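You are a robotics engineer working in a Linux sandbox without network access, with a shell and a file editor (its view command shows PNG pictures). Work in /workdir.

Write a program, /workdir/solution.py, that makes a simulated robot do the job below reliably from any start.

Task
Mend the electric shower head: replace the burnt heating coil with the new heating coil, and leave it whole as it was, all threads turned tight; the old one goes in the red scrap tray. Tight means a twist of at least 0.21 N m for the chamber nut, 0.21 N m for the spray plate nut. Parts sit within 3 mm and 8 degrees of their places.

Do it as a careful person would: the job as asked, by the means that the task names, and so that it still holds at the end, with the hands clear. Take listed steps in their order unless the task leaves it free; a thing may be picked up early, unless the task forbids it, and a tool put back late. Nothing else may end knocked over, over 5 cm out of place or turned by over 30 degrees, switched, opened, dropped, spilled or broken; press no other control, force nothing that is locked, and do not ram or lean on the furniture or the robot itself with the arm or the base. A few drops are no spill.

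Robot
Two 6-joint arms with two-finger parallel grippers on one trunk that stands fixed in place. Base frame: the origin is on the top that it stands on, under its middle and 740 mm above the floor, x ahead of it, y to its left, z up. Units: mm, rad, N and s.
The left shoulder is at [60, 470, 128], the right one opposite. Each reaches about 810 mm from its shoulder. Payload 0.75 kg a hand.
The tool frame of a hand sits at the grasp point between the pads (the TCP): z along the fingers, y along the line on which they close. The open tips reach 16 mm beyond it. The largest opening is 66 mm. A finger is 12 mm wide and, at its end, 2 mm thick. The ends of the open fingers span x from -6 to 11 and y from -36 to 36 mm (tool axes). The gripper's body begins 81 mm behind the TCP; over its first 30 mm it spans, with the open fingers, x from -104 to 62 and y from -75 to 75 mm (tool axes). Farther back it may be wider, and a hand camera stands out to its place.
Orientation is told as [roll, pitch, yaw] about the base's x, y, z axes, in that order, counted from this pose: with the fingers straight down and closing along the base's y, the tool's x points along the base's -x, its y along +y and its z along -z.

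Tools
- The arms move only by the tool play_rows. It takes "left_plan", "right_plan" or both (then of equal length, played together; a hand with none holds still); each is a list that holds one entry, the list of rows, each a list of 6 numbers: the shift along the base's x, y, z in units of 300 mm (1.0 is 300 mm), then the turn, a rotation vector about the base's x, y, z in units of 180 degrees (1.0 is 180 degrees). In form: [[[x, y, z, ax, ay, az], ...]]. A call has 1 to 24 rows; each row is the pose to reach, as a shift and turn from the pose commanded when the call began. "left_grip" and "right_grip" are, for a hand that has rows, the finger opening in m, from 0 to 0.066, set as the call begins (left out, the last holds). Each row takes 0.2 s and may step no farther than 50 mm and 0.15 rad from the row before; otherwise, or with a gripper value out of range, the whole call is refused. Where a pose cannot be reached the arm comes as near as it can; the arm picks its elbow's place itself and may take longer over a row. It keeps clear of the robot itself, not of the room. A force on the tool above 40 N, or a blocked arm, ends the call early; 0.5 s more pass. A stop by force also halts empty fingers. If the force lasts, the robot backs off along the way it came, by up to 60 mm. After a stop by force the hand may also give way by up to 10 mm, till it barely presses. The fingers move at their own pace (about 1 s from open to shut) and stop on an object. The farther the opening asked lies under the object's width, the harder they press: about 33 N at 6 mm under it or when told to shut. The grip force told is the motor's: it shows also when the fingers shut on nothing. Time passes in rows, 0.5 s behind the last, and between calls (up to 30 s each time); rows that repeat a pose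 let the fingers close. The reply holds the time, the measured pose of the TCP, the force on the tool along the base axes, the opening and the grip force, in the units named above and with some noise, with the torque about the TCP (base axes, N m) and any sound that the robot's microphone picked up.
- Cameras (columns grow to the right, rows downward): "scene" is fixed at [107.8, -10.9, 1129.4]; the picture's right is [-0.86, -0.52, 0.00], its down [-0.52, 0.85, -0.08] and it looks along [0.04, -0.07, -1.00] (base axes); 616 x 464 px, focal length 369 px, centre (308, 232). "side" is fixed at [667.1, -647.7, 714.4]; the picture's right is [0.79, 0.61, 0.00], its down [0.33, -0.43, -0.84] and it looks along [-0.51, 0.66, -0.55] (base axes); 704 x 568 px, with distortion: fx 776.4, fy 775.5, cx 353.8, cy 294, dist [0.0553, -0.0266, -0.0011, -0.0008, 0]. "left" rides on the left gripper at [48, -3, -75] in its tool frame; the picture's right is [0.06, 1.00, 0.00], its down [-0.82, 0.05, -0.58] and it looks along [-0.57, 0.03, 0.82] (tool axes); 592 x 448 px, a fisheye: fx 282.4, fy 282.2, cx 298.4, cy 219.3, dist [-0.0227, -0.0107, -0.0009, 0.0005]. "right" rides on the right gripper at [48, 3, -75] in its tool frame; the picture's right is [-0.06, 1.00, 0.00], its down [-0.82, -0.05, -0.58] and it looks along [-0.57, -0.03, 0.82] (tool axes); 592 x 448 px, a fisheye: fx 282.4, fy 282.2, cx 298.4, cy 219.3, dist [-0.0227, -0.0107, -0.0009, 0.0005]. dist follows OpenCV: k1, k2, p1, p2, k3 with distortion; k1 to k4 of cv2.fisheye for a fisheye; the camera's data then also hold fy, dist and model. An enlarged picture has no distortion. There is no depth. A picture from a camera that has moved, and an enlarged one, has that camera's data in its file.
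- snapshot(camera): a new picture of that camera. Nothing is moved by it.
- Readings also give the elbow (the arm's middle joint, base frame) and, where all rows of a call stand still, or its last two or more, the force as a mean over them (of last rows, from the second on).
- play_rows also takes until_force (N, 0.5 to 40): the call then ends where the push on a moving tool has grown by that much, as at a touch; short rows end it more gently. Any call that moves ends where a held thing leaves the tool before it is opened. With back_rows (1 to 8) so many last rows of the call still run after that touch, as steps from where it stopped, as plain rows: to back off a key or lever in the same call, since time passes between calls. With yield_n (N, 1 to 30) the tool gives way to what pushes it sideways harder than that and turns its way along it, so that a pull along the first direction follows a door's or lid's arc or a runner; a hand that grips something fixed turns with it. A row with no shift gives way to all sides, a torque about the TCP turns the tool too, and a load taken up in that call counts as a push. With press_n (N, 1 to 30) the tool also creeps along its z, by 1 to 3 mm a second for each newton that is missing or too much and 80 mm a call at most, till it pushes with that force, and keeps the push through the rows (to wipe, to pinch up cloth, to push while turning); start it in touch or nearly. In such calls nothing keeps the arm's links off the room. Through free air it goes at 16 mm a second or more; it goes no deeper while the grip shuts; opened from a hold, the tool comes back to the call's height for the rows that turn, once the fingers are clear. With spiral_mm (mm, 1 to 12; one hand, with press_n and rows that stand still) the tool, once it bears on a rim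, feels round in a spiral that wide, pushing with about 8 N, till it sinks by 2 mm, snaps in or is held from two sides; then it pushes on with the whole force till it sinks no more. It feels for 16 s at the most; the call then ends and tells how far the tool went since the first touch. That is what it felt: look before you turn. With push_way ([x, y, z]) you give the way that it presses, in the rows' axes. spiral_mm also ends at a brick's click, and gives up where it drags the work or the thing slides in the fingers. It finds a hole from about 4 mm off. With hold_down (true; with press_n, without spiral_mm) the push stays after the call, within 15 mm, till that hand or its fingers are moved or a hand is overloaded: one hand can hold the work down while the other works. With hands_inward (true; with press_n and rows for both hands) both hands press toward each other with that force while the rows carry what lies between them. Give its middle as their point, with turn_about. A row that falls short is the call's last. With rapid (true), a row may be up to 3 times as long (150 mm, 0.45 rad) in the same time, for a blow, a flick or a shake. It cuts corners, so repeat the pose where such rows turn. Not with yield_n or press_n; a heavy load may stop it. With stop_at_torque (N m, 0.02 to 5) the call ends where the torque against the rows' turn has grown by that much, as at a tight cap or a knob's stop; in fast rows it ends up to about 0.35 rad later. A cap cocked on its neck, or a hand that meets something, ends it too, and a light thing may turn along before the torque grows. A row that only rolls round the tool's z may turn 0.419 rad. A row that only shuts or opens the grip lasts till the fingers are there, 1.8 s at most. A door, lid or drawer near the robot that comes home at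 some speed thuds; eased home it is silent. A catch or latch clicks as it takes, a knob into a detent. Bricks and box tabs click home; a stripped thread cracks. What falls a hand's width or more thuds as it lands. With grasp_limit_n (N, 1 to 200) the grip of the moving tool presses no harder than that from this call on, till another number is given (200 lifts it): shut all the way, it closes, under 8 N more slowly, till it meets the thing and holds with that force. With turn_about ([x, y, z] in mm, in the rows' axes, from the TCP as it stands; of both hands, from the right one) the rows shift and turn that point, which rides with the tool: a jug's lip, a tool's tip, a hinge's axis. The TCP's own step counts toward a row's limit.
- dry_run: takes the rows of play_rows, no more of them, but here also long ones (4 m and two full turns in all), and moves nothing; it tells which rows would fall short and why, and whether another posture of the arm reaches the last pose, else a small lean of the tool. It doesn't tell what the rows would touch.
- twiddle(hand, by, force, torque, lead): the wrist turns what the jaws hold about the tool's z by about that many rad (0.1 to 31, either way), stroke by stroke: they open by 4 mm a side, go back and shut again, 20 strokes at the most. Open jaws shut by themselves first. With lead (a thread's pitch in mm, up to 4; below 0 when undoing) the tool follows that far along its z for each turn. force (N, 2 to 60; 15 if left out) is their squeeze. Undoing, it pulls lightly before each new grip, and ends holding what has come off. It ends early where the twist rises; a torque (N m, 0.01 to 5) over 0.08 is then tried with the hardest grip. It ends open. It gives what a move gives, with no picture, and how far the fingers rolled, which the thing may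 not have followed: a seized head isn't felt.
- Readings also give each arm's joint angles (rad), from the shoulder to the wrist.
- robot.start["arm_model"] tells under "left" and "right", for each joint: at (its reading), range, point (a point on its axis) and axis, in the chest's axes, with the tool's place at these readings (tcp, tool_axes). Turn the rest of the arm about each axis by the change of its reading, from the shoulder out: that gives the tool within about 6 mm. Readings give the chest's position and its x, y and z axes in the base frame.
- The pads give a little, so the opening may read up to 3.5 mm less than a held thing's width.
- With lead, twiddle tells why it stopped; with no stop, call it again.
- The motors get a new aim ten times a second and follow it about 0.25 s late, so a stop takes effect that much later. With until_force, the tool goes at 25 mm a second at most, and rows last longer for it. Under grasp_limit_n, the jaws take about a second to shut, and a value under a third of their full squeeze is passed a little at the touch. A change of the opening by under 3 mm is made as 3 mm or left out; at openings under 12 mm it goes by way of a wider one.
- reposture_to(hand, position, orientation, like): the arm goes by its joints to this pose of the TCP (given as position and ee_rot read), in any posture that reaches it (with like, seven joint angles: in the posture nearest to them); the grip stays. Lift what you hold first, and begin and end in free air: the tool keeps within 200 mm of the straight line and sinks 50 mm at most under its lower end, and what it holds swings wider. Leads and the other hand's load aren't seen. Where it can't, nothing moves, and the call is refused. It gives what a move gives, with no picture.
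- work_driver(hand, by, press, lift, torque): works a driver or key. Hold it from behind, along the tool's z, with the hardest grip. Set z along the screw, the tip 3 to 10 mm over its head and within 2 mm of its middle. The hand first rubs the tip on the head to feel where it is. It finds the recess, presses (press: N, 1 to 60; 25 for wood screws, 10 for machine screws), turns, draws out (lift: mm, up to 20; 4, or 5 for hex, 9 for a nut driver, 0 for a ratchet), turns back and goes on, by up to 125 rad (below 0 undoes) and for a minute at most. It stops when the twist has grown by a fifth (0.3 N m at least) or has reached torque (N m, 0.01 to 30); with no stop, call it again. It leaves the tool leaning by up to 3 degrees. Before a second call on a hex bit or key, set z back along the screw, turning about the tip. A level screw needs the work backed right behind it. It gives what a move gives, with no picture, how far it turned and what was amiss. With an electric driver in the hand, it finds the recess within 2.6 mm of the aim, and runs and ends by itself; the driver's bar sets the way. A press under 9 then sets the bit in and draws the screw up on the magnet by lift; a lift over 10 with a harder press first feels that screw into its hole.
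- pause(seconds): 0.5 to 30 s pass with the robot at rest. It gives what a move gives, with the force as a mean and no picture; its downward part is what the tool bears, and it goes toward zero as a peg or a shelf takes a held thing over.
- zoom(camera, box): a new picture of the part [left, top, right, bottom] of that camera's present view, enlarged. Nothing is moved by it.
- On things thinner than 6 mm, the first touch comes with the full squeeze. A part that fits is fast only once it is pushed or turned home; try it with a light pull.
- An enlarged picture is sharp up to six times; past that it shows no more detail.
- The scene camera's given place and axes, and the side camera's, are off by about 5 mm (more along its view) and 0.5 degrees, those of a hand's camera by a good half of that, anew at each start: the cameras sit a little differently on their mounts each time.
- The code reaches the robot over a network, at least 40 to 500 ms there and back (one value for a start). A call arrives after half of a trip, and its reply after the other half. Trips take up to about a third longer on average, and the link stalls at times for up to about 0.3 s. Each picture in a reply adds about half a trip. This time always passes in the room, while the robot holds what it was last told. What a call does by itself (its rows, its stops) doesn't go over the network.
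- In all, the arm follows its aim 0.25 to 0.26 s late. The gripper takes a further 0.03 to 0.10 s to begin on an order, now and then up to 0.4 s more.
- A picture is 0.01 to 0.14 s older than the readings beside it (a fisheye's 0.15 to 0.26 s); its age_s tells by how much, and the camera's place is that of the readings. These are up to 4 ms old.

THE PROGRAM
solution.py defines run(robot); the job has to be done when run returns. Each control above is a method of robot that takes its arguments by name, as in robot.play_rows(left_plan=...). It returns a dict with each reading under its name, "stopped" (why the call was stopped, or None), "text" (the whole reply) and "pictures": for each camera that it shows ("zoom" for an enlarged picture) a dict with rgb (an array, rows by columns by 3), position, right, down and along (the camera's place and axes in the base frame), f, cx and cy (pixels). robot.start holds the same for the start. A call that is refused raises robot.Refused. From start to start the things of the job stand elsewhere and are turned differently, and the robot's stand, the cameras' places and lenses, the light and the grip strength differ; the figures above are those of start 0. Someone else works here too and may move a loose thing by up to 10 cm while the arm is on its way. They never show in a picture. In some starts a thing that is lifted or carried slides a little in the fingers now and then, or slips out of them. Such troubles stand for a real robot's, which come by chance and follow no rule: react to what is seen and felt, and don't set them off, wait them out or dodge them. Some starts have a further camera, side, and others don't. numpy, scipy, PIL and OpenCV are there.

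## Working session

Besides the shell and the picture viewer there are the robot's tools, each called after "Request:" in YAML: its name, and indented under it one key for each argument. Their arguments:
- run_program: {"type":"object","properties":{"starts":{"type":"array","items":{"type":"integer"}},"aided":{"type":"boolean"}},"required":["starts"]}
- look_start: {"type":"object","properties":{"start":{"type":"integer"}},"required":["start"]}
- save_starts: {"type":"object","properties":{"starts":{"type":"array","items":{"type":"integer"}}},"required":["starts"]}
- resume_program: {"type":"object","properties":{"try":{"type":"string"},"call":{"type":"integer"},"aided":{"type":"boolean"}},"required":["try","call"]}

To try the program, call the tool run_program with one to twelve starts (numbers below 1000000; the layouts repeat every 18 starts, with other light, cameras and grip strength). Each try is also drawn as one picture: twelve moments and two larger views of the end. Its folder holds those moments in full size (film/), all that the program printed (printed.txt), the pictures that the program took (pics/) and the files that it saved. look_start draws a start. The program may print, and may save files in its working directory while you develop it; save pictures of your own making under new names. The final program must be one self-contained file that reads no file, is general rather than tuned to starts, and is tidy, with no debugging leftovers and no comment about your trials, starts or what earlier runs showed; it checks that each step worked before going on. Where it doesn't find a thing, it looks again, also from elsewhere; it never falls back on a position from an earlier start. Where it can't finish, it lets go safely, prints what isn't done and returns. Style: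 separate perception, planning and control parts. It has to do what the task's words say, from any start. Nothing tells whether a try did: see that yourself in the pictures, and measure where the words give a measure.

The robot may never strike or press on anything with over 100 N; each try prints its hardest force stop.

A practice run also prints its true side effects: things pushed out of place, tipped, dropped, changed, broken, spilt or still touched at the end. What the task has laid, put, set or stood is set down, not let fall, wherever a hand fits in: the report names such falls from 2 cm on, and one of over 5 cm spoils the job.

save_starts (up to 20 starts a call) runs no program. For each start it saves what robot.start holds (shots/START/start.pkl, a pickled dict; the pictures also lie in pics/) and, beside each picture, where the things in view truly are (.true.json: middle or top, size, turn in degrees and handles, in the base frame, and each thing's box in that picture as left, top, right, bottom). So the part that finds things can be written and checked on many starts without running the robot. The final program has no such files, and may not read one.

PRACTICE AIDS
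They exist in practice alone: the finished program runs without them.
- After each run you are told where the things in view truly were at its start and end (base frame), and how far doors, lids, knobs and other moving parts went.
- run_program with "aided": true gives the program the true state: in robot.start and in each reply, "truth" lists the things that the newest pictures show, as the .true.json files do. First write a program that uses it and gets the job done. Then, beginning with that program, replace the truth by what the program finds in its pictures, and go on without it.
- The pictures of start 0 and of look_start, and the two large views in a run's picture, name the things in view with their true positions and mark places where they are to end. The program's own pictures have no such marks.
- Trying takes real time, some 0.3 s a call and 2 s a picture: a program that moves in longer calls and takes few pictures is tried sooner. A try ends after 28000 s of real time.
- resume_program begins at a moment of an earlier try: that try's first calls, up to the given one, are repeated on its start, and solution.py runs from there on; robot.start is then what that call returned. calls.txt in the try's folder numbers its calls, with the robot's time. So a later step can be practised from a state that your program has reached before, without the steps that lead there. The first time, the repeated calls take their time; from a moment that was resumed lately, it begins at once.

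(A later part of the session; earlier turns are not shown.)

View /workdir/v/scene0.png

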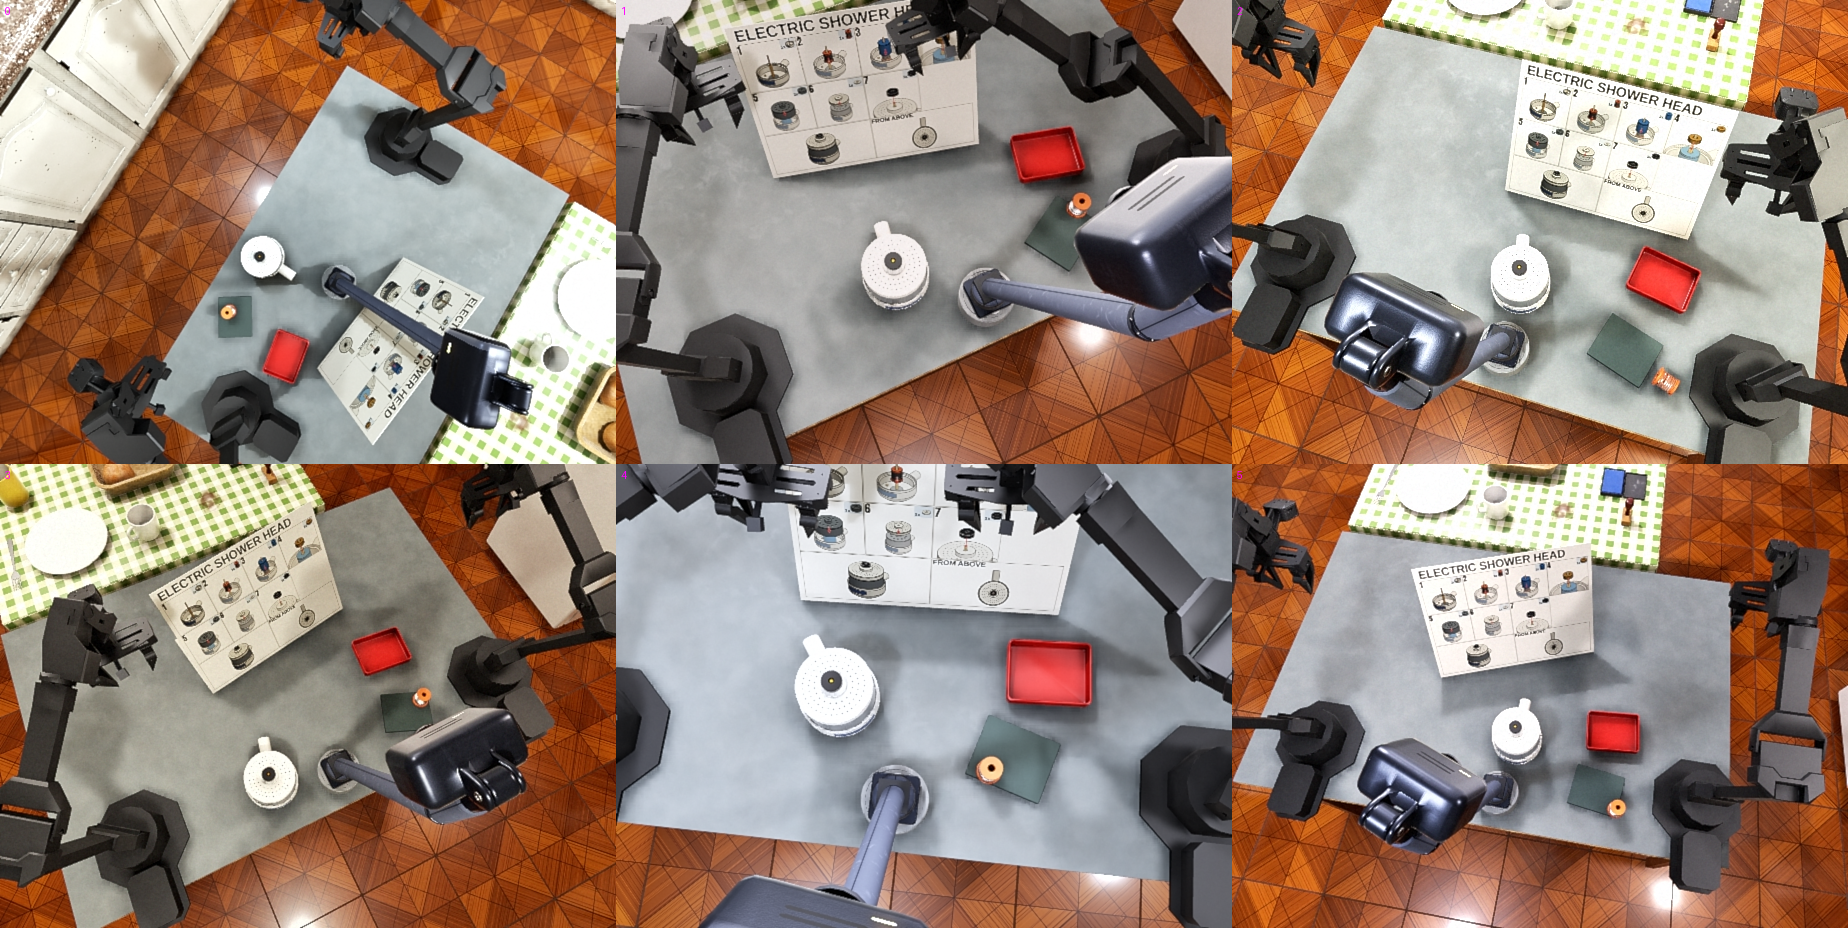

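View /workdir/v/side0.png

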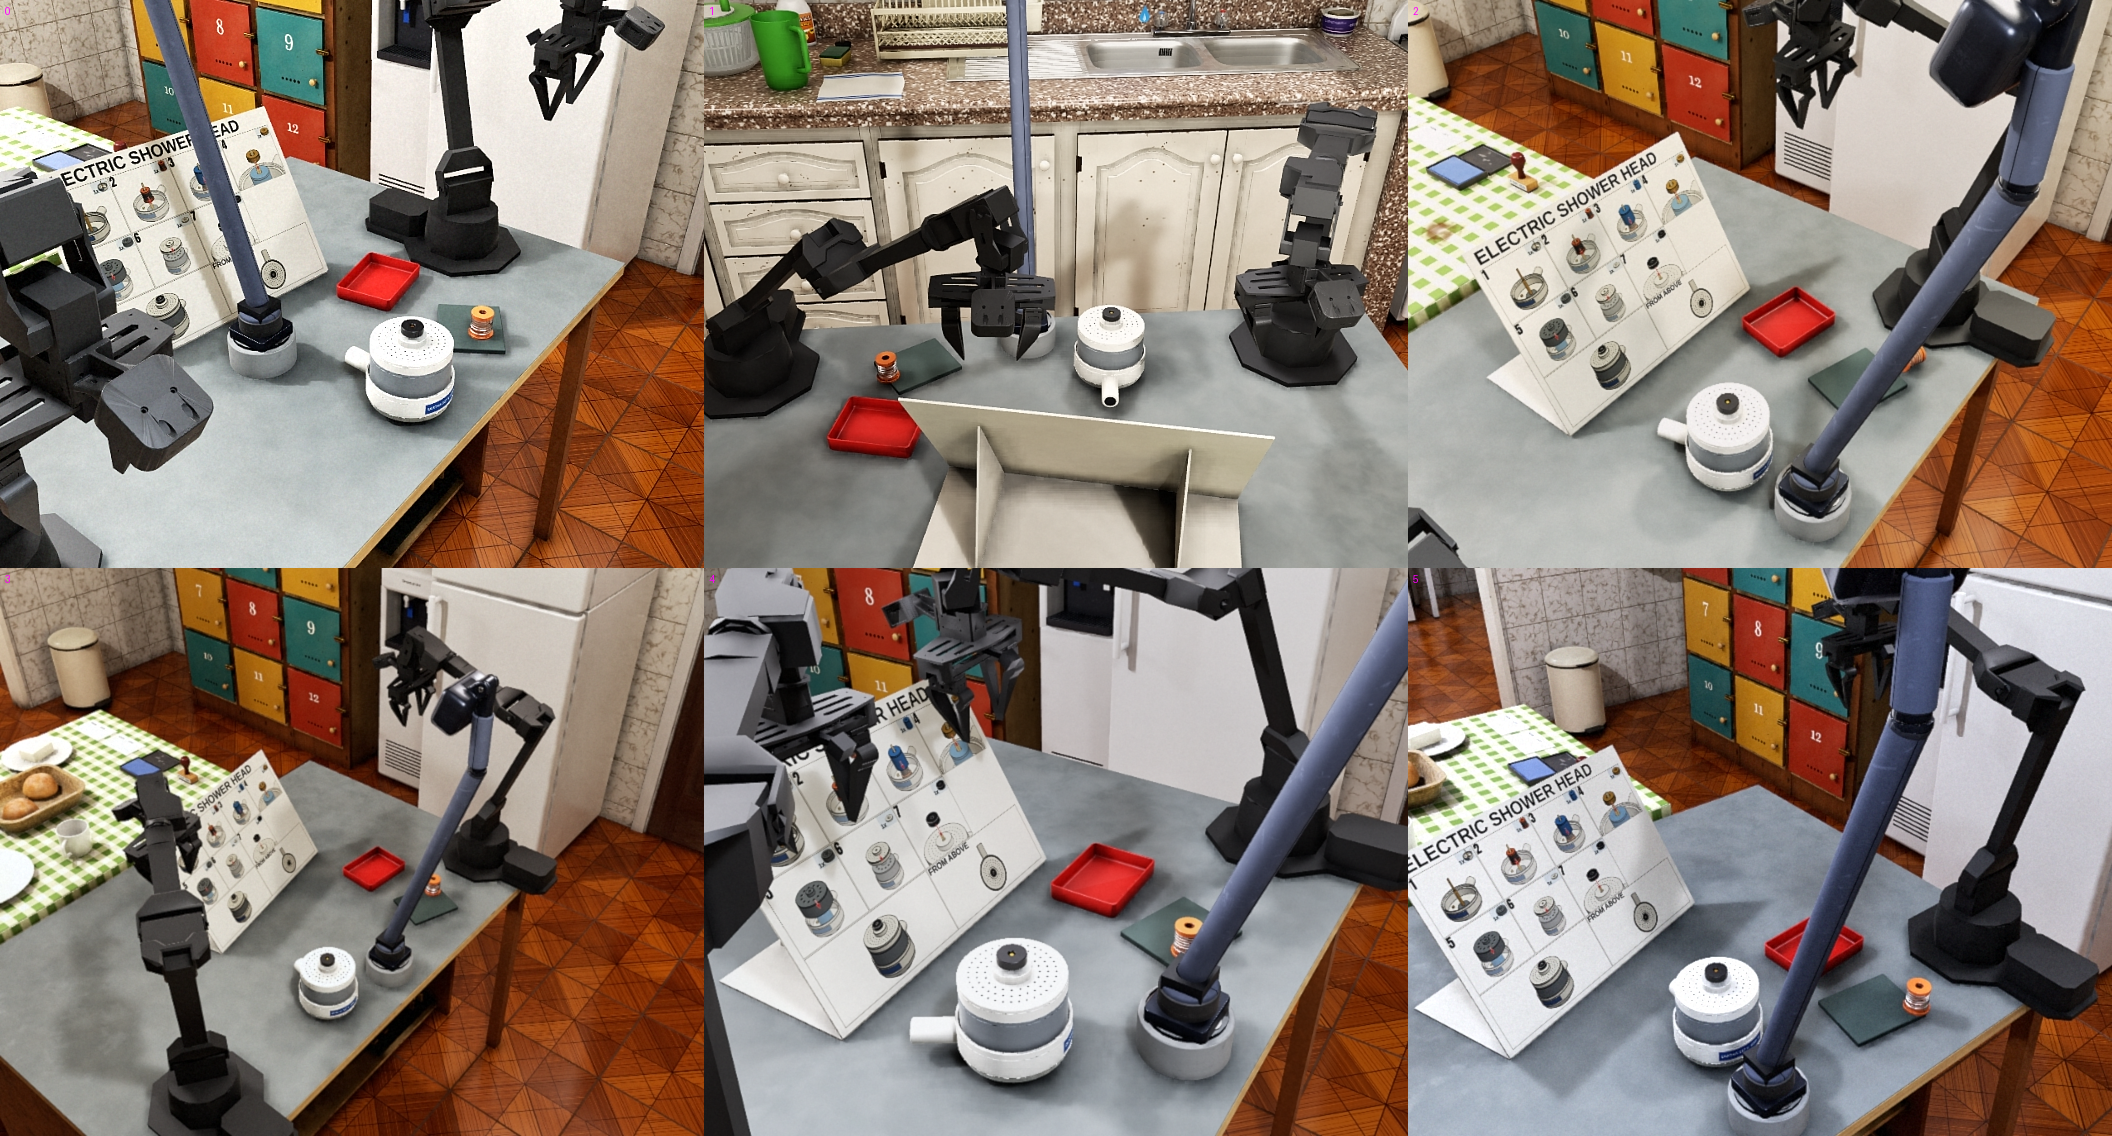

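View /workdir/v/scene1.png

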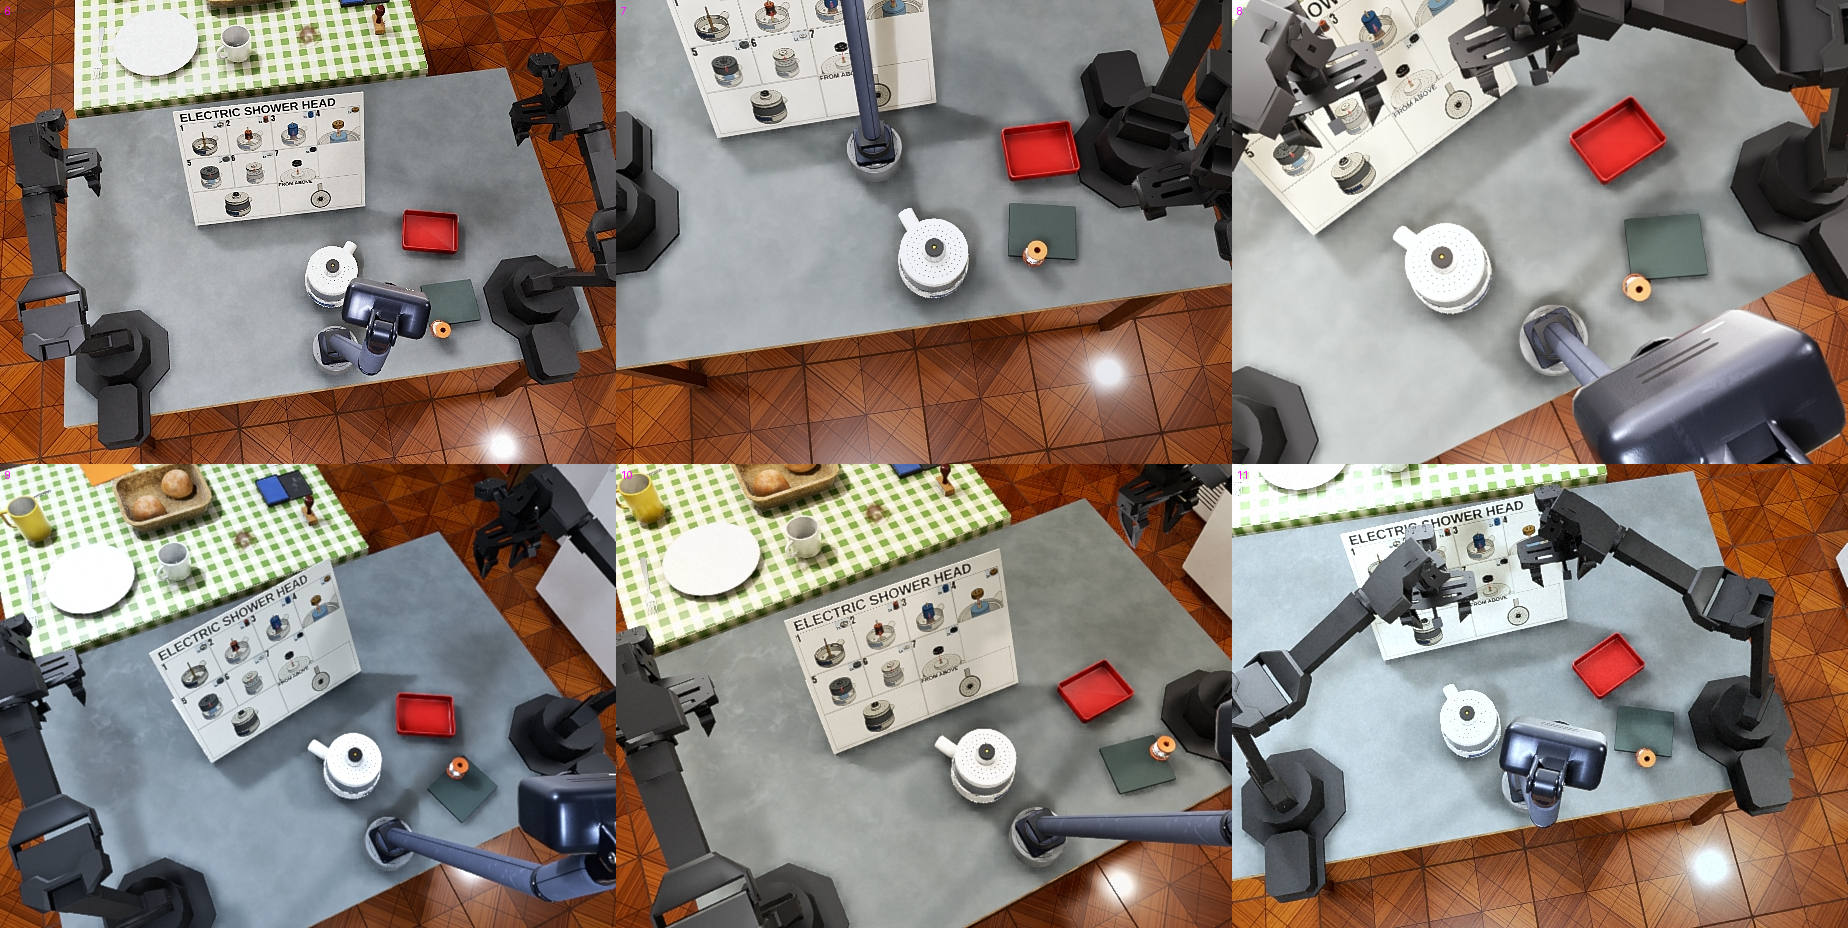

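View /workdir/v/scene2.png

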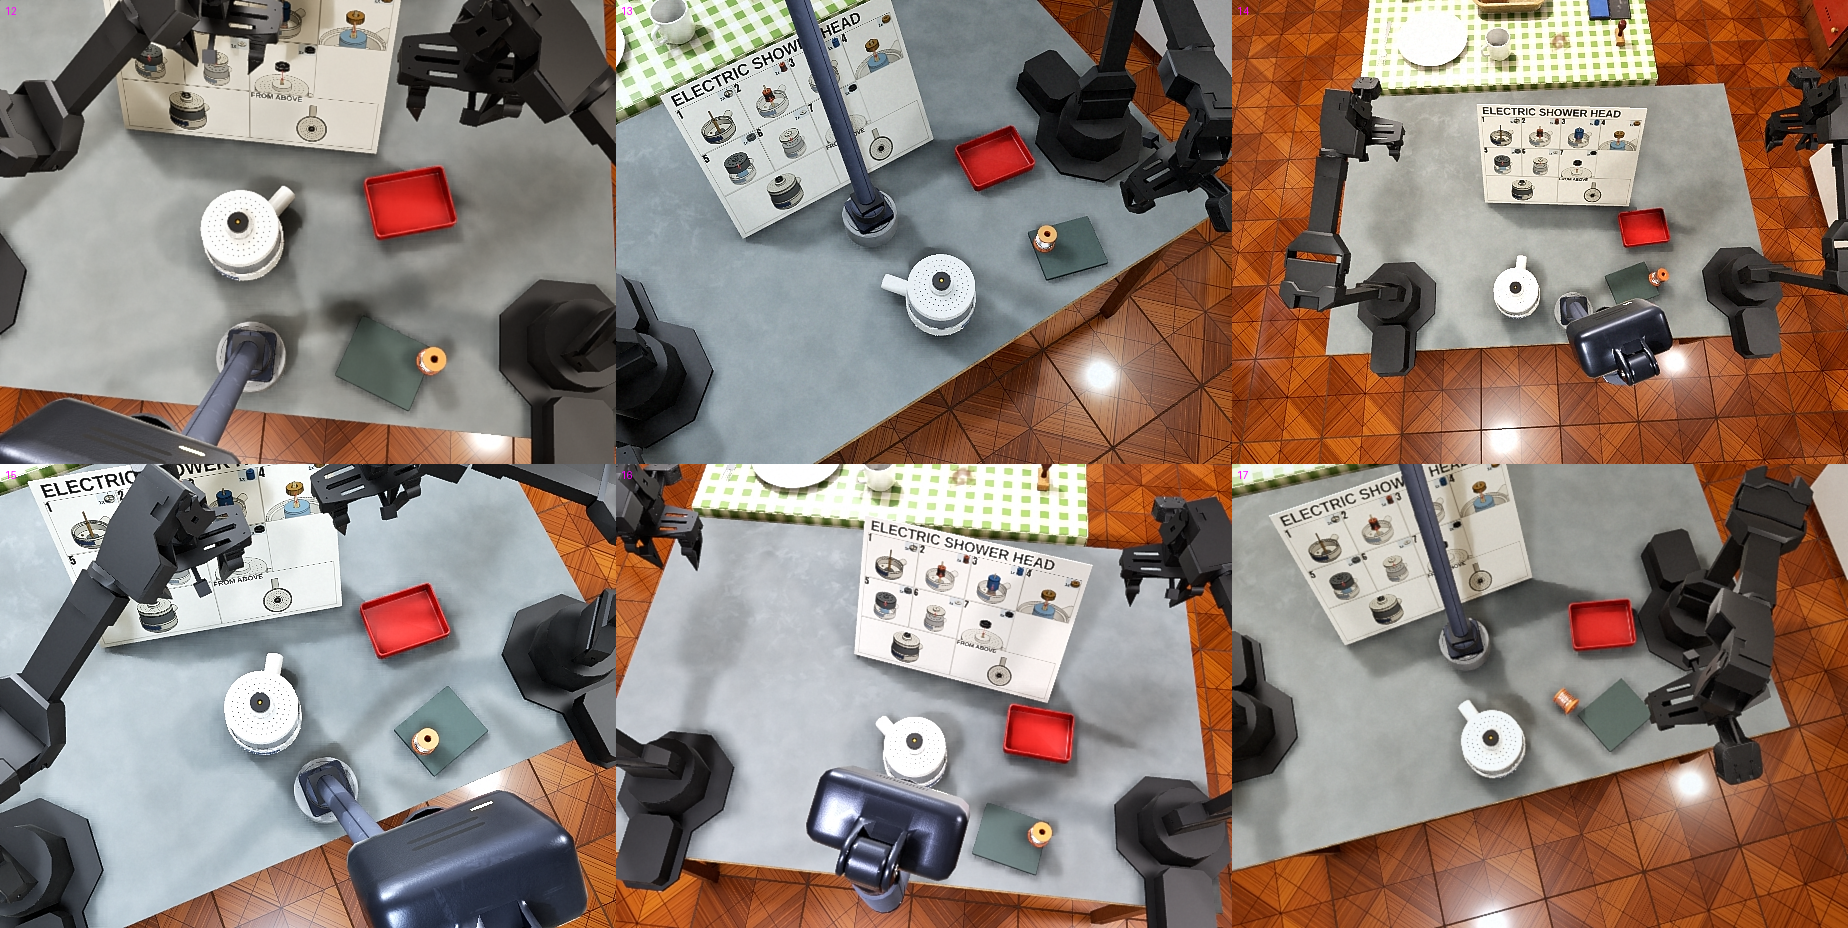

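```bash
cd /workdir; cat > solution.py <<'E'
from PIL import Image
import json
def run(robot):
    print(dir(robot))
    print(robot.start.get('truth'))
    for n,(cam,box) in enumerate([('side',[60,130,350,440]),('side',[60,220,200,350]),('side',[160,160,300,290]),('side',[110,290,250,420]),('side',[220,220,360,350]),('side',[240,370,380,500]),('scene',[280,70,390,170]),('scene',[370,90,500,190]),('scene',[280,130,400,220]),('scene',[370,150,490,240]),('scene',[410,360,460,405]),('scene',[250,230,330,320])]):
        r=robot.zoom(camera=cam,box=box)
        p=r['pictures']['zoom']
        print({k:v for k,v in p.items() if k!='rgb'},p['rgb'].shape,list(r))
E
```

```text
(no output)
```

Request:
run_program:
  starts: [2]
  aided: true

```text
start 2: the program ran to its end; ended at 2 s after 12 calls; force stops 0; side effects: none; picture: runs/002_start2/film.png
truly, at the start (base frame, mm): shower head body middle [157.0, 13.0, 64.0], turned -75.0 degrees; spreader bowl middle [135.0, 7.0, 74.0], turned -75.0 degrees; spray plate middle [135.0, 7.0, 103.0], turned -75.0 degrees; new heating coil middle [30.0, -317.0, 17.0], turned 170.0 degrees; spray plate nut middle [135.0, 7.0, 123.0], turned -75.0 degrees; scrap tray top [234.0, -273.0, 4.0], turned -101.0 degrees; red scrap tray middle [234.0, -273.0, 13.0], turned -101.0 degrees; shower head leaflet middle [442.0, -99.0, 133.0], turned -91.0 degrees; spare coil board middle [71.0, -230.0, 5.0], turned -108.0 degrees
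truly, at the end (base frame, mm): shower head body middle [157.0, 13.0, 64.0], turned -75.0 degrees; spreader bowl middle [135.0, 7.0, 74.0], turned -75.0 degrees; spray plate middle [135.0, 7.0, 103.0], turned -75.0 degrees; new heating coil middle [30.0, -317.0, 17.0], turned 170.0 degrees; spray plate nut middle [135.0, 7.0, 123.0], turned -75.0 degrees; scrap tray top [234.0, -273.0, 4.0], turned -101.0 degrees; red scrap tray middle [234.0, -273.0, 13.0], turned -101.0 degrees; shower head leaflet middle [442.0, -99.0, 133.0], turned -91.0 degrees; spare coil board middle [71.0, -230.0, 5.0], turned -108.0 degrees
'age_s': 0.111} (570, 704, 3) ['stopped', 'text', '4.38 times; it has an f, cx and cy of its own', 'truth', 'pictures']
{'position': array([-306.5,  528.3,  894.7]), 'right': array([-0.7964, -0.6048,  0.    ]), 'down': array([-0.3904,  0.5141, -0.7637]), 'along': array([ 0.4619, -0.6082, -0.6455]), 'f': 3409.9, 'cx': 543.9, 'cy': -333.7, 'age_s': 0.104} (570, 704, 3) ['stopped', 'text', '4.39 times; it has an f, cx and cy of its own', 'truth', 'pictures']
{'position': array([-189.3, -125.8, 1066.1]), 'right': array([ 0.277 , -0.9609,  0.    ]), 'down': array([-0.877 , -0.2528, -0.4086]), 'along': array([ 0.3926,  0.1132, -0.9127]), 'f': 2466.9, 'cx': 182.7, 'cy': 751.7, 'age_s': 0.085} (464, 616, 3) ['stopped', 'text', '4.64 times; it has an f, cx and cy of its own', 'truth', 'pictures']
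{'position': array([-189.3, -125.8, 1066.1]), 'right': array([ 0.277 , -0.9609,  0.    ]), 'down': array([-0.877 , -0.2528, -0.4086]), 'along': array([ 0.3926,  0.1132, -0.9127]), 'f': 2466.9, 'cx': -281.3, 'cy': 658.9, 'age_s': 0.111} (464, 616, 3) ['stopped', 'text', '4.64 times; it has an f, cx and cy of its own', 'truth', 'pictures']
{'position': array([-189.3, -125.8, 1066.1]), 'right': array([ 0.277 , -0.9609,  0.    ]), 'down': array([-0.877 , -0.2528, -0.4086]), 'along': array([ 0.3926,  0.1132, -0.9127]), 'f': 2729.2, 'cx': 143.7, 'cy': 524.6, 'age_s': 0.104} (464, 616, 3) ['stopped', 'text', '5.13 times; it has an f, cx and cy of its own', 'truth', 'pictures']
{'position': array([-189.3, -125.8, 1066.1]), 'right': array([ 0.277 , -0.9609,  0.    ]), 'down': array([-0.877 , -0.2528, -0.4086]), 'along': array([ 0.3926,  0.1132, -0.9127]), 'f': 2729.2, 'cx': -318.3, 'cy': 421.9, 'age_s': 0.087} (464, 616, 3) ['stopped', 'text', '5.13 times; it has an f, cx and cy of its own', 'truth', 'pictures']
{'position': array([-189.3, -125.8, 1066.1]), 'right': array([ 0.277 , -0.9609,  0.    ]), 'down': array([-0.877 , -0.2528, -0.4086]), 'along': array([ 0.3926,  0.1132, -0.9127]), 'f': 5481.9, 'cx': -1001.5, 'cy': -1319.8, 'age_s': 0.104} (464, 616, 3) ['stopped', 'text', '10.31 times; it has an f, cx and cy of its own', 'truth', 'pictures']
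{'position': array([-189.3, -125.8, 1066.1]), 'right': array([ 0.277 , -0.9609,  0.    ]), 'down': array([-0.877 , -0.2528, -0.4086]), 'along': array([ 0.3926,  0.1132, -0.9127]), 'f': 2741.0, 'cx': 400.8, 'cy': 10.3, 'age_s': 0.097} (464, 616, 3) ['stopped', 'text', '5.16 times; it has an f, cx and cy of its own', 'truth', 'pictures']
```

```bash
cd /workdir; ls -R runs/002_start2; head -c 3500 runs/002_start2/printed.txt; cat runs/002_start2/calls.txt; cat > /tmp/mont.py <<'E'
import sys
from PIL import Image, ImageDraw
def mont(files,out,cols=3,scale=1.0):
    ims=[Image.open(f).convert('RGB') for f in files]
    if scale!=1: ims=[im.resize((int(im.width*scale),int(im.height*scale)),Image.LANCZOS) for im in ims]
    w=max(i.width for i in ims);h=max(i.height for i in ims)
    rows=(len(ims)+cols-1)//cols
    M=Image.new('RGB',(w*cols,h*rows))
    for j,im in enumerate(ims):
        ImageDraw.Draw(im).text((5,5),files[j].split('/')[-1],fill=(255,0,255))
        M.paste(im,((j%cols)*w,(j//cols)*h))
    M.save(out)
if __name__=='__main__':
    mont(sys.argv[4:],sys.argv[1],int(sys.argv[2]),float(sys.argv[3]))
E
mkdir -p tools; cp /tmp/mont.py tools/; python3 tools/mont.py v/a.png 3 1 $(ls runs/002_start2/pics/*zoom*.png | head -6);python3 tools/mont.py v/b.png 3 1 $(ls runs/002_start2/pics/*zoom*.png | tail -6)
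```

```text
runs/002_start2:
calls.txt
film
film.png
pics
printed.txt
solution.py

runs/002_start2/film:
00_0s.png
01_0s.png
02_0s.png
03_0s.png
04_0s.png
05_0s.png
06_2s.png
07_2s.png
08_2s.png
09_2s.png
10_2s.png
11_2s.png

runs/002_start2/pics:
000_left.json
000_left.png
000_right.json
000_right.png
000_scene.json
000_scene.png
000_side.json
000_side.png
001_zoom.json
001_zoom.png
002_zoom.json
002_zoom.png
003_zoom.json
003_zoom.png
004_zoom.json
004_zoom.png
005_zoom.json
005_zoom.png
006_zoom.json
006_zoom.png
007_zoom.json
007_zoom.png
008_zoom.json
008_zoom.png
009_zoom.json
009_zoom.png
010_zoom.json
010_zoom.png
011_zoom.json
011_zoom.png
012_zoom.json
012_zoom.png
['Refused', '__class__', '__delattr__', '__dict__', '__dir__', '__doc__', '__eq__', '__firstlineno__', '__format__', '__ge__', '__getattr__', '__getattribute__', '__getstate__', '__gt__', '__hash__', '__init__', '__init_subclass__', '__le__', '__lt__', '__module__', '__ne__', '__new__', '__reduce__', '__reduce_ex__', '__repr__', '__setattr__', '__sizeof__', '__static_attributes__', '__str__', '__subclasshook__', '__weakref__', '_answer', '_n', 'start']
[{'name': 'shower head body', 'centre': [157.0, 13.0, 64.0], 'size': [120.0, 166.0, 128.0], 'yaw': -75.0, 'tilt': 0, 'foot_top_z': [0.0, 128.0]}, {'name': 'spreader bowl', 'centre': [135.0, 7.0, 74.0], 'size': [110.0, 110.0, 55.0], 'yaw': -75.0, 'tilt': 0, 'foot_top_z': [46.0, 101.0]}, {'name': 'spray plate', 'centre': [135.0, 7.0, 103.0], 'size': [110.0, 110.0, 26.0], 'yaw': -75.0, 'tilt': 0, 'foot_top_z': [90.0, 116.0]}, {'name': 'new heating coil', 'centre': [30.0, -317.0, 17.0], 'size': [38.0, 36.0, 40.0], 'yaw': 170.0, 'tilt': 93, 'foot_top_z': [-7.0, 42.0]}, {'name': 'spray plate nut', 'centre': [135.0, 7.0, 123.0], 'size': [30.0, 29.0, 14.0], 'yaw':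 -75.0, 'tilt': 0, 'foot_top_z': [116.0, 130.0]}, {'name': 'scrap tray', 'top': [234.0, -273.0, 4.0], 'size': [124.0, 94.0], 'yaw': -101.0}, {'name': 'red scrap tray', 'centre': [234.0, -273.0, 13.0], 'size': [130.0, 100.0, 25.0], 'yaw': -101.0, 'tilt': 0, 'foot_top_z': [0.0, 25.0]}, {'name': 'shower head leaflet', 'centre': [442.0, -99.0, 133.0], 'size': [420.0, 193.0, 265.0], 'yaw': -91.0, 'tilt': 0, 'foot_top_z': [0.0, 265.0]}, {'name': 'spare coil board', 'centre': [71.0, -230.0, 5.0], 'size': [120.0, 100.0, 9.0], 'yaw': -108.0, 'tilt': 0, 'foot_top_z': [0.0, 9.0]}]
{'position': array([-306.5,  528.3,  894.7]), 'right': array([-0.7964, -0.6048,  0.    ]), 'down': array([-0.3904,  0.5141, -0.7637]), 'along': array([ 0.4619, -0.6082, -0.6455]), 'f': 1428.2, 'cx': 623.4, 'cy': 301.0, 'age_s': 0.106} (570, 704, 3) ['stopped', 'text', '1.84 times; it has an f, cx and cy of its own', 'truth', 'pictures']
{'position': array([-306.5,  528.3,  894.7]), 'right': array([-0.7964, -0.6048,  0.    ]), 'down': array([-0.3904,  0.5141, -0.7637]), 'along': array([ 0.4619, -0.6082, -0.6455]), 'f': 3407.8, 'cx': 1327.9, 'cy': 323.8, 'age_s': 0.099} (570, 704, 3) ['stopped', 'text', '4.39 times; it has an f, cx and cy of its own', 'truth', 'pictures']
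{'position': array([-306.5,  528.3,  894.7]), 'right': array([-0.7964, -0.6048,  0.    ]), 'down': array([-0.3904,  0.5141, -0.7637]), 'along': array([ 0.4619, -0.6082, -0.6455]), 'f': 3405.6, 'cx': 892.9, 'cy': 586.9, 'age_s': 0.102} (570, 704, 3) ['stopped', 'text', '4.39 times; it has an f, cx and cy of its own', 'truth', 'pictures']
{'position': array([-306.5,  528.3,  894.7]), 'right': array([-0.7964, -0.6048,  0.    ]), 'down': array([-0.3904,  0.5141, -0.7637]), 'along': array([ 0.4619, -0.6082, -0.6455]), 'f': 3405.6, 'cx': 1110.5, 'cy': 17.3, 'age_s': 0.095} (570, 704, 3) ['stopped', 'text', '4.39 times; it has an f, cx and cy of its own', 'truth', 'pictures']
{'position': array([-306.5,  528.3,  894.7]), 'right': array([-0.7964, -0.6048,  0.    ]), 'down': array([-0.3904,  0.5141, -0.7637]), 'along': array([ 0.4619, -0.6082, -0.6455]), 'f': 3399.1, 'cx': 630.5, 'cy': 324.1, 'age_s': 0.111} (570, 704, 3) ['stopped', 'text', '4.38 times; it has an f, cx and cy of its own', 'truth', 'pictures']
{'position': array([-306.5,  528.3,  894.7]), 'right': array([-0.7964, -0.6048,  0.    ]), 'down': array([1 0.1 s zoom
2 0.2 s zoom
3 0.4 s zoom
4 0.6 s zoom
5 0.7 s zoom
6 0.9 s zoom
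7 1.0 s zoom
8 1.2 s zoom
9 1.4 s zoom
10 1.5 s zoom
11 1.7 s zoom
12 1.8 s zoom
```

View /workdir/v/a.png

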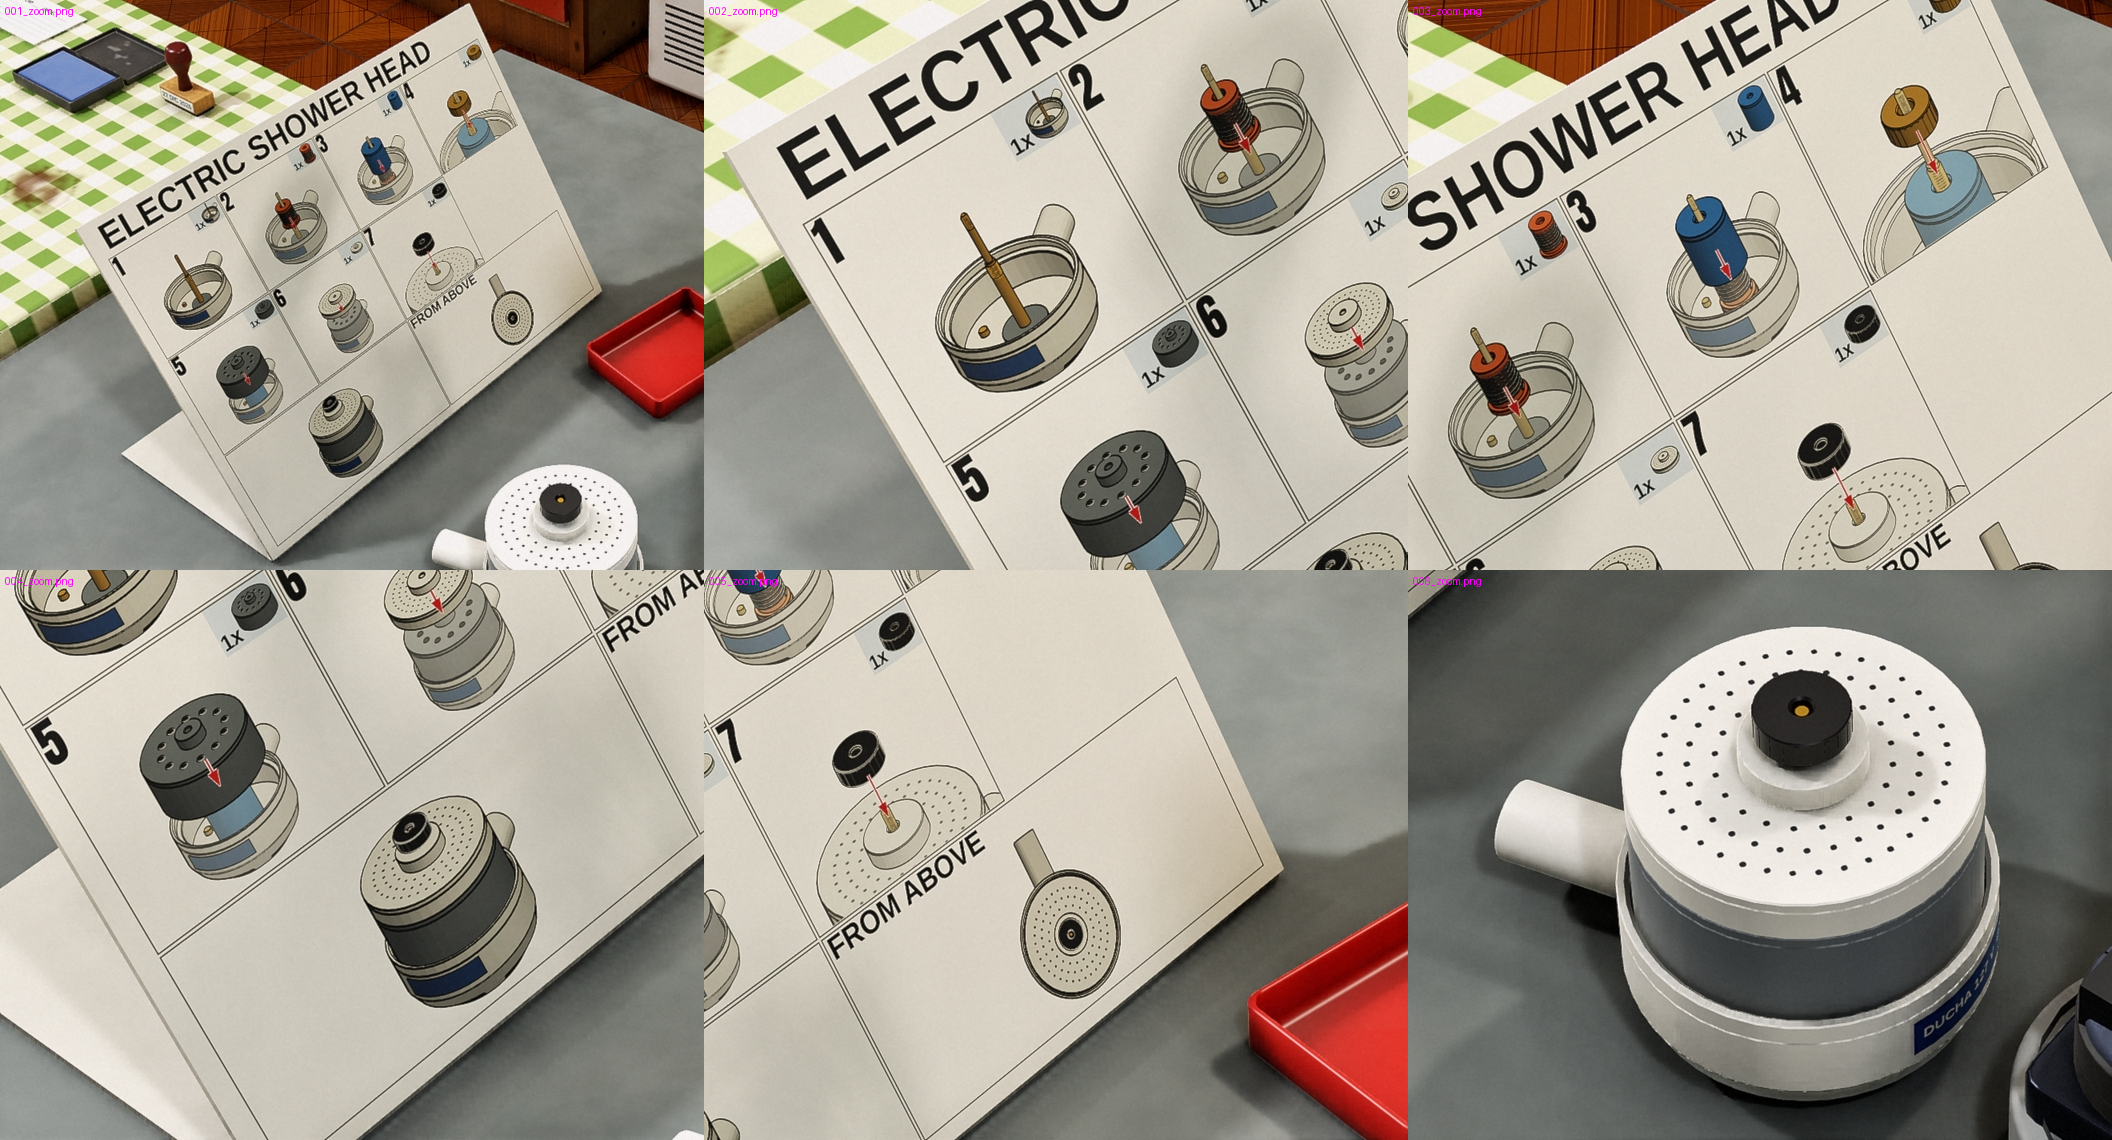

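View /workdir/v/b.png

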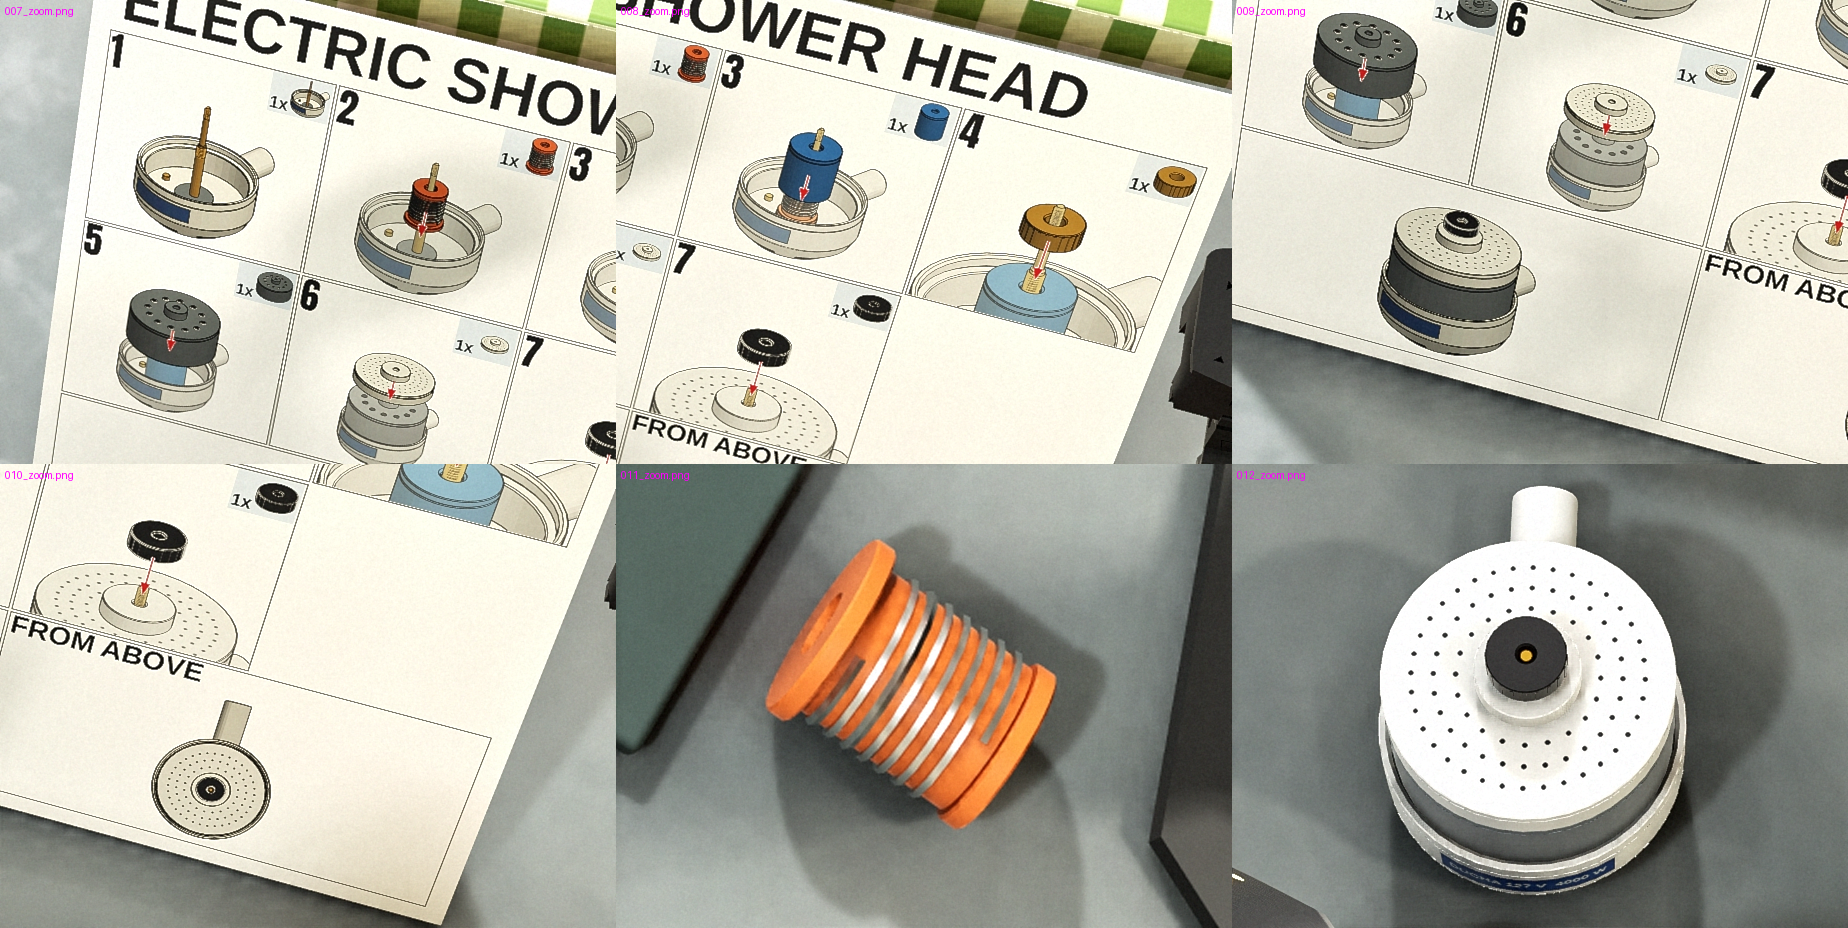

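```bash
cd /workdir; for i in $(seq 0 17); do python3 -c "
import json
for c in ['scene']:
  t=json.load(open('shots/$i/pics/000_%s.true.json'%c))
  for th in t['things']:
    if 'new' in th['name']: print($i,th)
"; done
cat > solution.py <<'E'
import numpy as np, time, pickle
from scipy.spatial.transform import Rotation as Ro
def run(robot):
    s=robot.start
    T={t['name']:t for t in s['truth']}
    c=np.array(T['spray plate nut']['centre'])
    p=np.array(s['left_position'])
    goal=c+[0,0,110]
    d=goal-p
    n=int(np.linalg.norm(d)/30)+1
    rows=[[*(d*(i+1)/n/300),0,0,-0.5*(i+1)/n] for i in range(n)]
    print(robot.dry_run(left_plan=[rows])['text'])
    t0=time.time()
    r=robot.play_rows(left_plan=[rows])
    print(time.time()-t0,r['text'],list(r),list(r.get('pictures',{})))
    t0=time.time()
    r=robot.pause(seconds=1)
    print(time.time()-t0,r['text'],list(r.get('pictures',{})))
    t0=time.time()
    r=robot.snapshot(camera='left')
    print(time.time()-t0,r['text'],list(r.get('pictures',{})))
    t0=time.time()
    r=robot.zoom(camera='left',box=[200,0,400,150])
    print(time.time()-t0,r['text'],{k:v for k,v in r['pictures']['zoom'].items() if k!='rgb'})
    for k in range(3):
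        t0=time.time()
        r=robot.play_rows(left_plan=[[[0,0,-25/300,0,0,0]]*3])
        print(time.time()-t0,r['text'],list(r.get('pictures',{})))
        r=robot.snapshot(camera='left')
E
```

```text
0 {'name': 'new heating coil', 'centre': [232.0, 243.0, 29.0], 'size': [38.0, 36.0, 40.0], 'yaw': 145.0, 'tilt': 0, 'foot_top_z': [9.0, 49.0], 'box': [221, 305, 236, 319]}
1 {'name': 'new heating coil', 'centre': [88.0, -242.0, 29.0], 'size': [38.0, 36.0, 40.0], 'yaw': 135.0, 'tilt': 0, 'foot_top_z': [9.0, 49.0], 'box': [451, 193, 475, 218]}
2 {'name': 'new heating coil', 'centre': [30.0, -317.0, 17.0], 'size': [38.0, 36.0, 40.0], 'yaw': 170.0, 'tilt': 93, 'foot_top_z': [-7.0, 42.0], 'box': [420, 367, 448, 395]}
3 {'name': 'new heating coil', 'centre': [74.0, -270.0, 29.0], 'size': [38.0, 36.0, 40.0], 'yaw': -75.0, 'tilt': 0, 'foot_top_z': [9.0, 49.0], 'box': [413, 224, 431, 243]}
4 {'name': 'new heating coil', 'centre': [59.0, -136.0, 29.0], 'size': [38.0, 36.0, 40.0], 'yaw': -122.0, 'tilt': 0, 'foot_top_z': [9.0, 49.0], 'box': [360, 293, 387, 320]}
5 {'name': 'new heating coil', 'centre': [11.0, -281.0, 29.0], 'size': [38.0, 36.0, 40.0], 'yaw': 168.0, 'tilt': 0, 'foot_top_z': [9.0, 49.0], 'box': [375, 336, 394, 354]}
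6 {'name': 'new heating coil', 'centre': [12.0, -241.0, 25.0], 'size': [38.0, 36.0, 40.0], 'yaw': -90.0, 'tilt': 21, 'foot_top_z': [0.0, 50.0], 'box': [430, 320, 451, 338]}
7 {'name': 'new heating coil', 'centre': [232.0, 254.0, 29.0], 'size': [38.0, 36.0, 40.0], 'yaw': -76.0, 'tilt': 0, 'foot_top_z': [9.0, 49.0], 'box': [407, 241, 431, 267]}
8 {'name': 'new heating coil', 'centre': [17.0, -149.0, 25.0], 'size': [38.0, 36.0, 40.0], 'yaw': 35.0, 'tilt': 19, 'foot_top_z': [-3.0, 52.0], 'box': [391, 274, 419, 301]}
9 {'name': 'new heating coil', 'centre': [82.0, -212.0, 29.0], 'size': [38.0, 36.0, 40.0], 'yaw': -77.0, 'tilt': 0, 'foot_top_z': [9.0, 49.0], 'box': [447, 294, 468, 315]}
10 {'name': 'new heating coil', 'centre': [41.0, -314.0, 29.0], 'size': [38.0, 36.0, 40.0], 'yaw': 28.0, 'tilt': 0, 'foot_top_z': [9.0, 49.0], 'box': [534, 272, 559, 297]}
11 {'name': 'new heating coil', 'centre': [14.0, -250.0, 25.0], 'size': [38.0, 36.0, 40.0], 'yaw': 84.0, 'tilt': 19, 'foot_top_z': [-1.0, 51.0], 'box': [404, 284, 424, 303]}
12 {'name': 'new heating coil', 'centre': [20.0, -262.0, 29.0], 'size': [38.0, 36.0, 40.0], 'yaw': 94.0, 'tilt': 0, 'foot_top_z': [9.0, 49.0], 'box': [417, 347, 446, 375]}
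13 {'name': 'new heating coil', 'centre': [208.0, 249.0, 29.0], 'size': [38.0, 36.0, 40.0], 'yaw': 141.0, 'tilt': 0, 'foot_top_z': [9.0, 49.0], 'box': [418, 226, 441, 252]}
14 {'name': 'new heating coil', 'centre': [84.0, -239.0, 25.0], 'size': [38.0, 36.0, 40.0], 'yaw': 96.0, 'tilt': 23, 'foot_top_z': [-1.0, 52.0], 'box': [417, 268, 437, 286]}
15 {'name': 'new heating coil', 'centre': [12.0, -178.0, 29.0], 'size': [38.0, 36.0, 40.0], 'yaw': 39.0, 'tilt': 0, 'foot_top_z': [9.0, 49.0], 'box': [412, 264, 439, 291]}
16 {'name': 'new heating coil', 'centre': [26.0, -224.0, 29.0], 'size': [38.0, 36.0, 40.0], 'yaw': -92.0, 'tilt': 0, 'foot_top_z': [9.0, 49.0], 'box': [412, 358, 436, 383]}
17 {'name': 'new heating coil', 'centre': [165.0, 170.0, 17.0], 'size': [38.0, 36.0, 40.0], 'yaw': 132.0, 'tilt': 93, 'foot_top_z': [-7.0, 42.0], 'box': [321, 224, 347, 250]}
```

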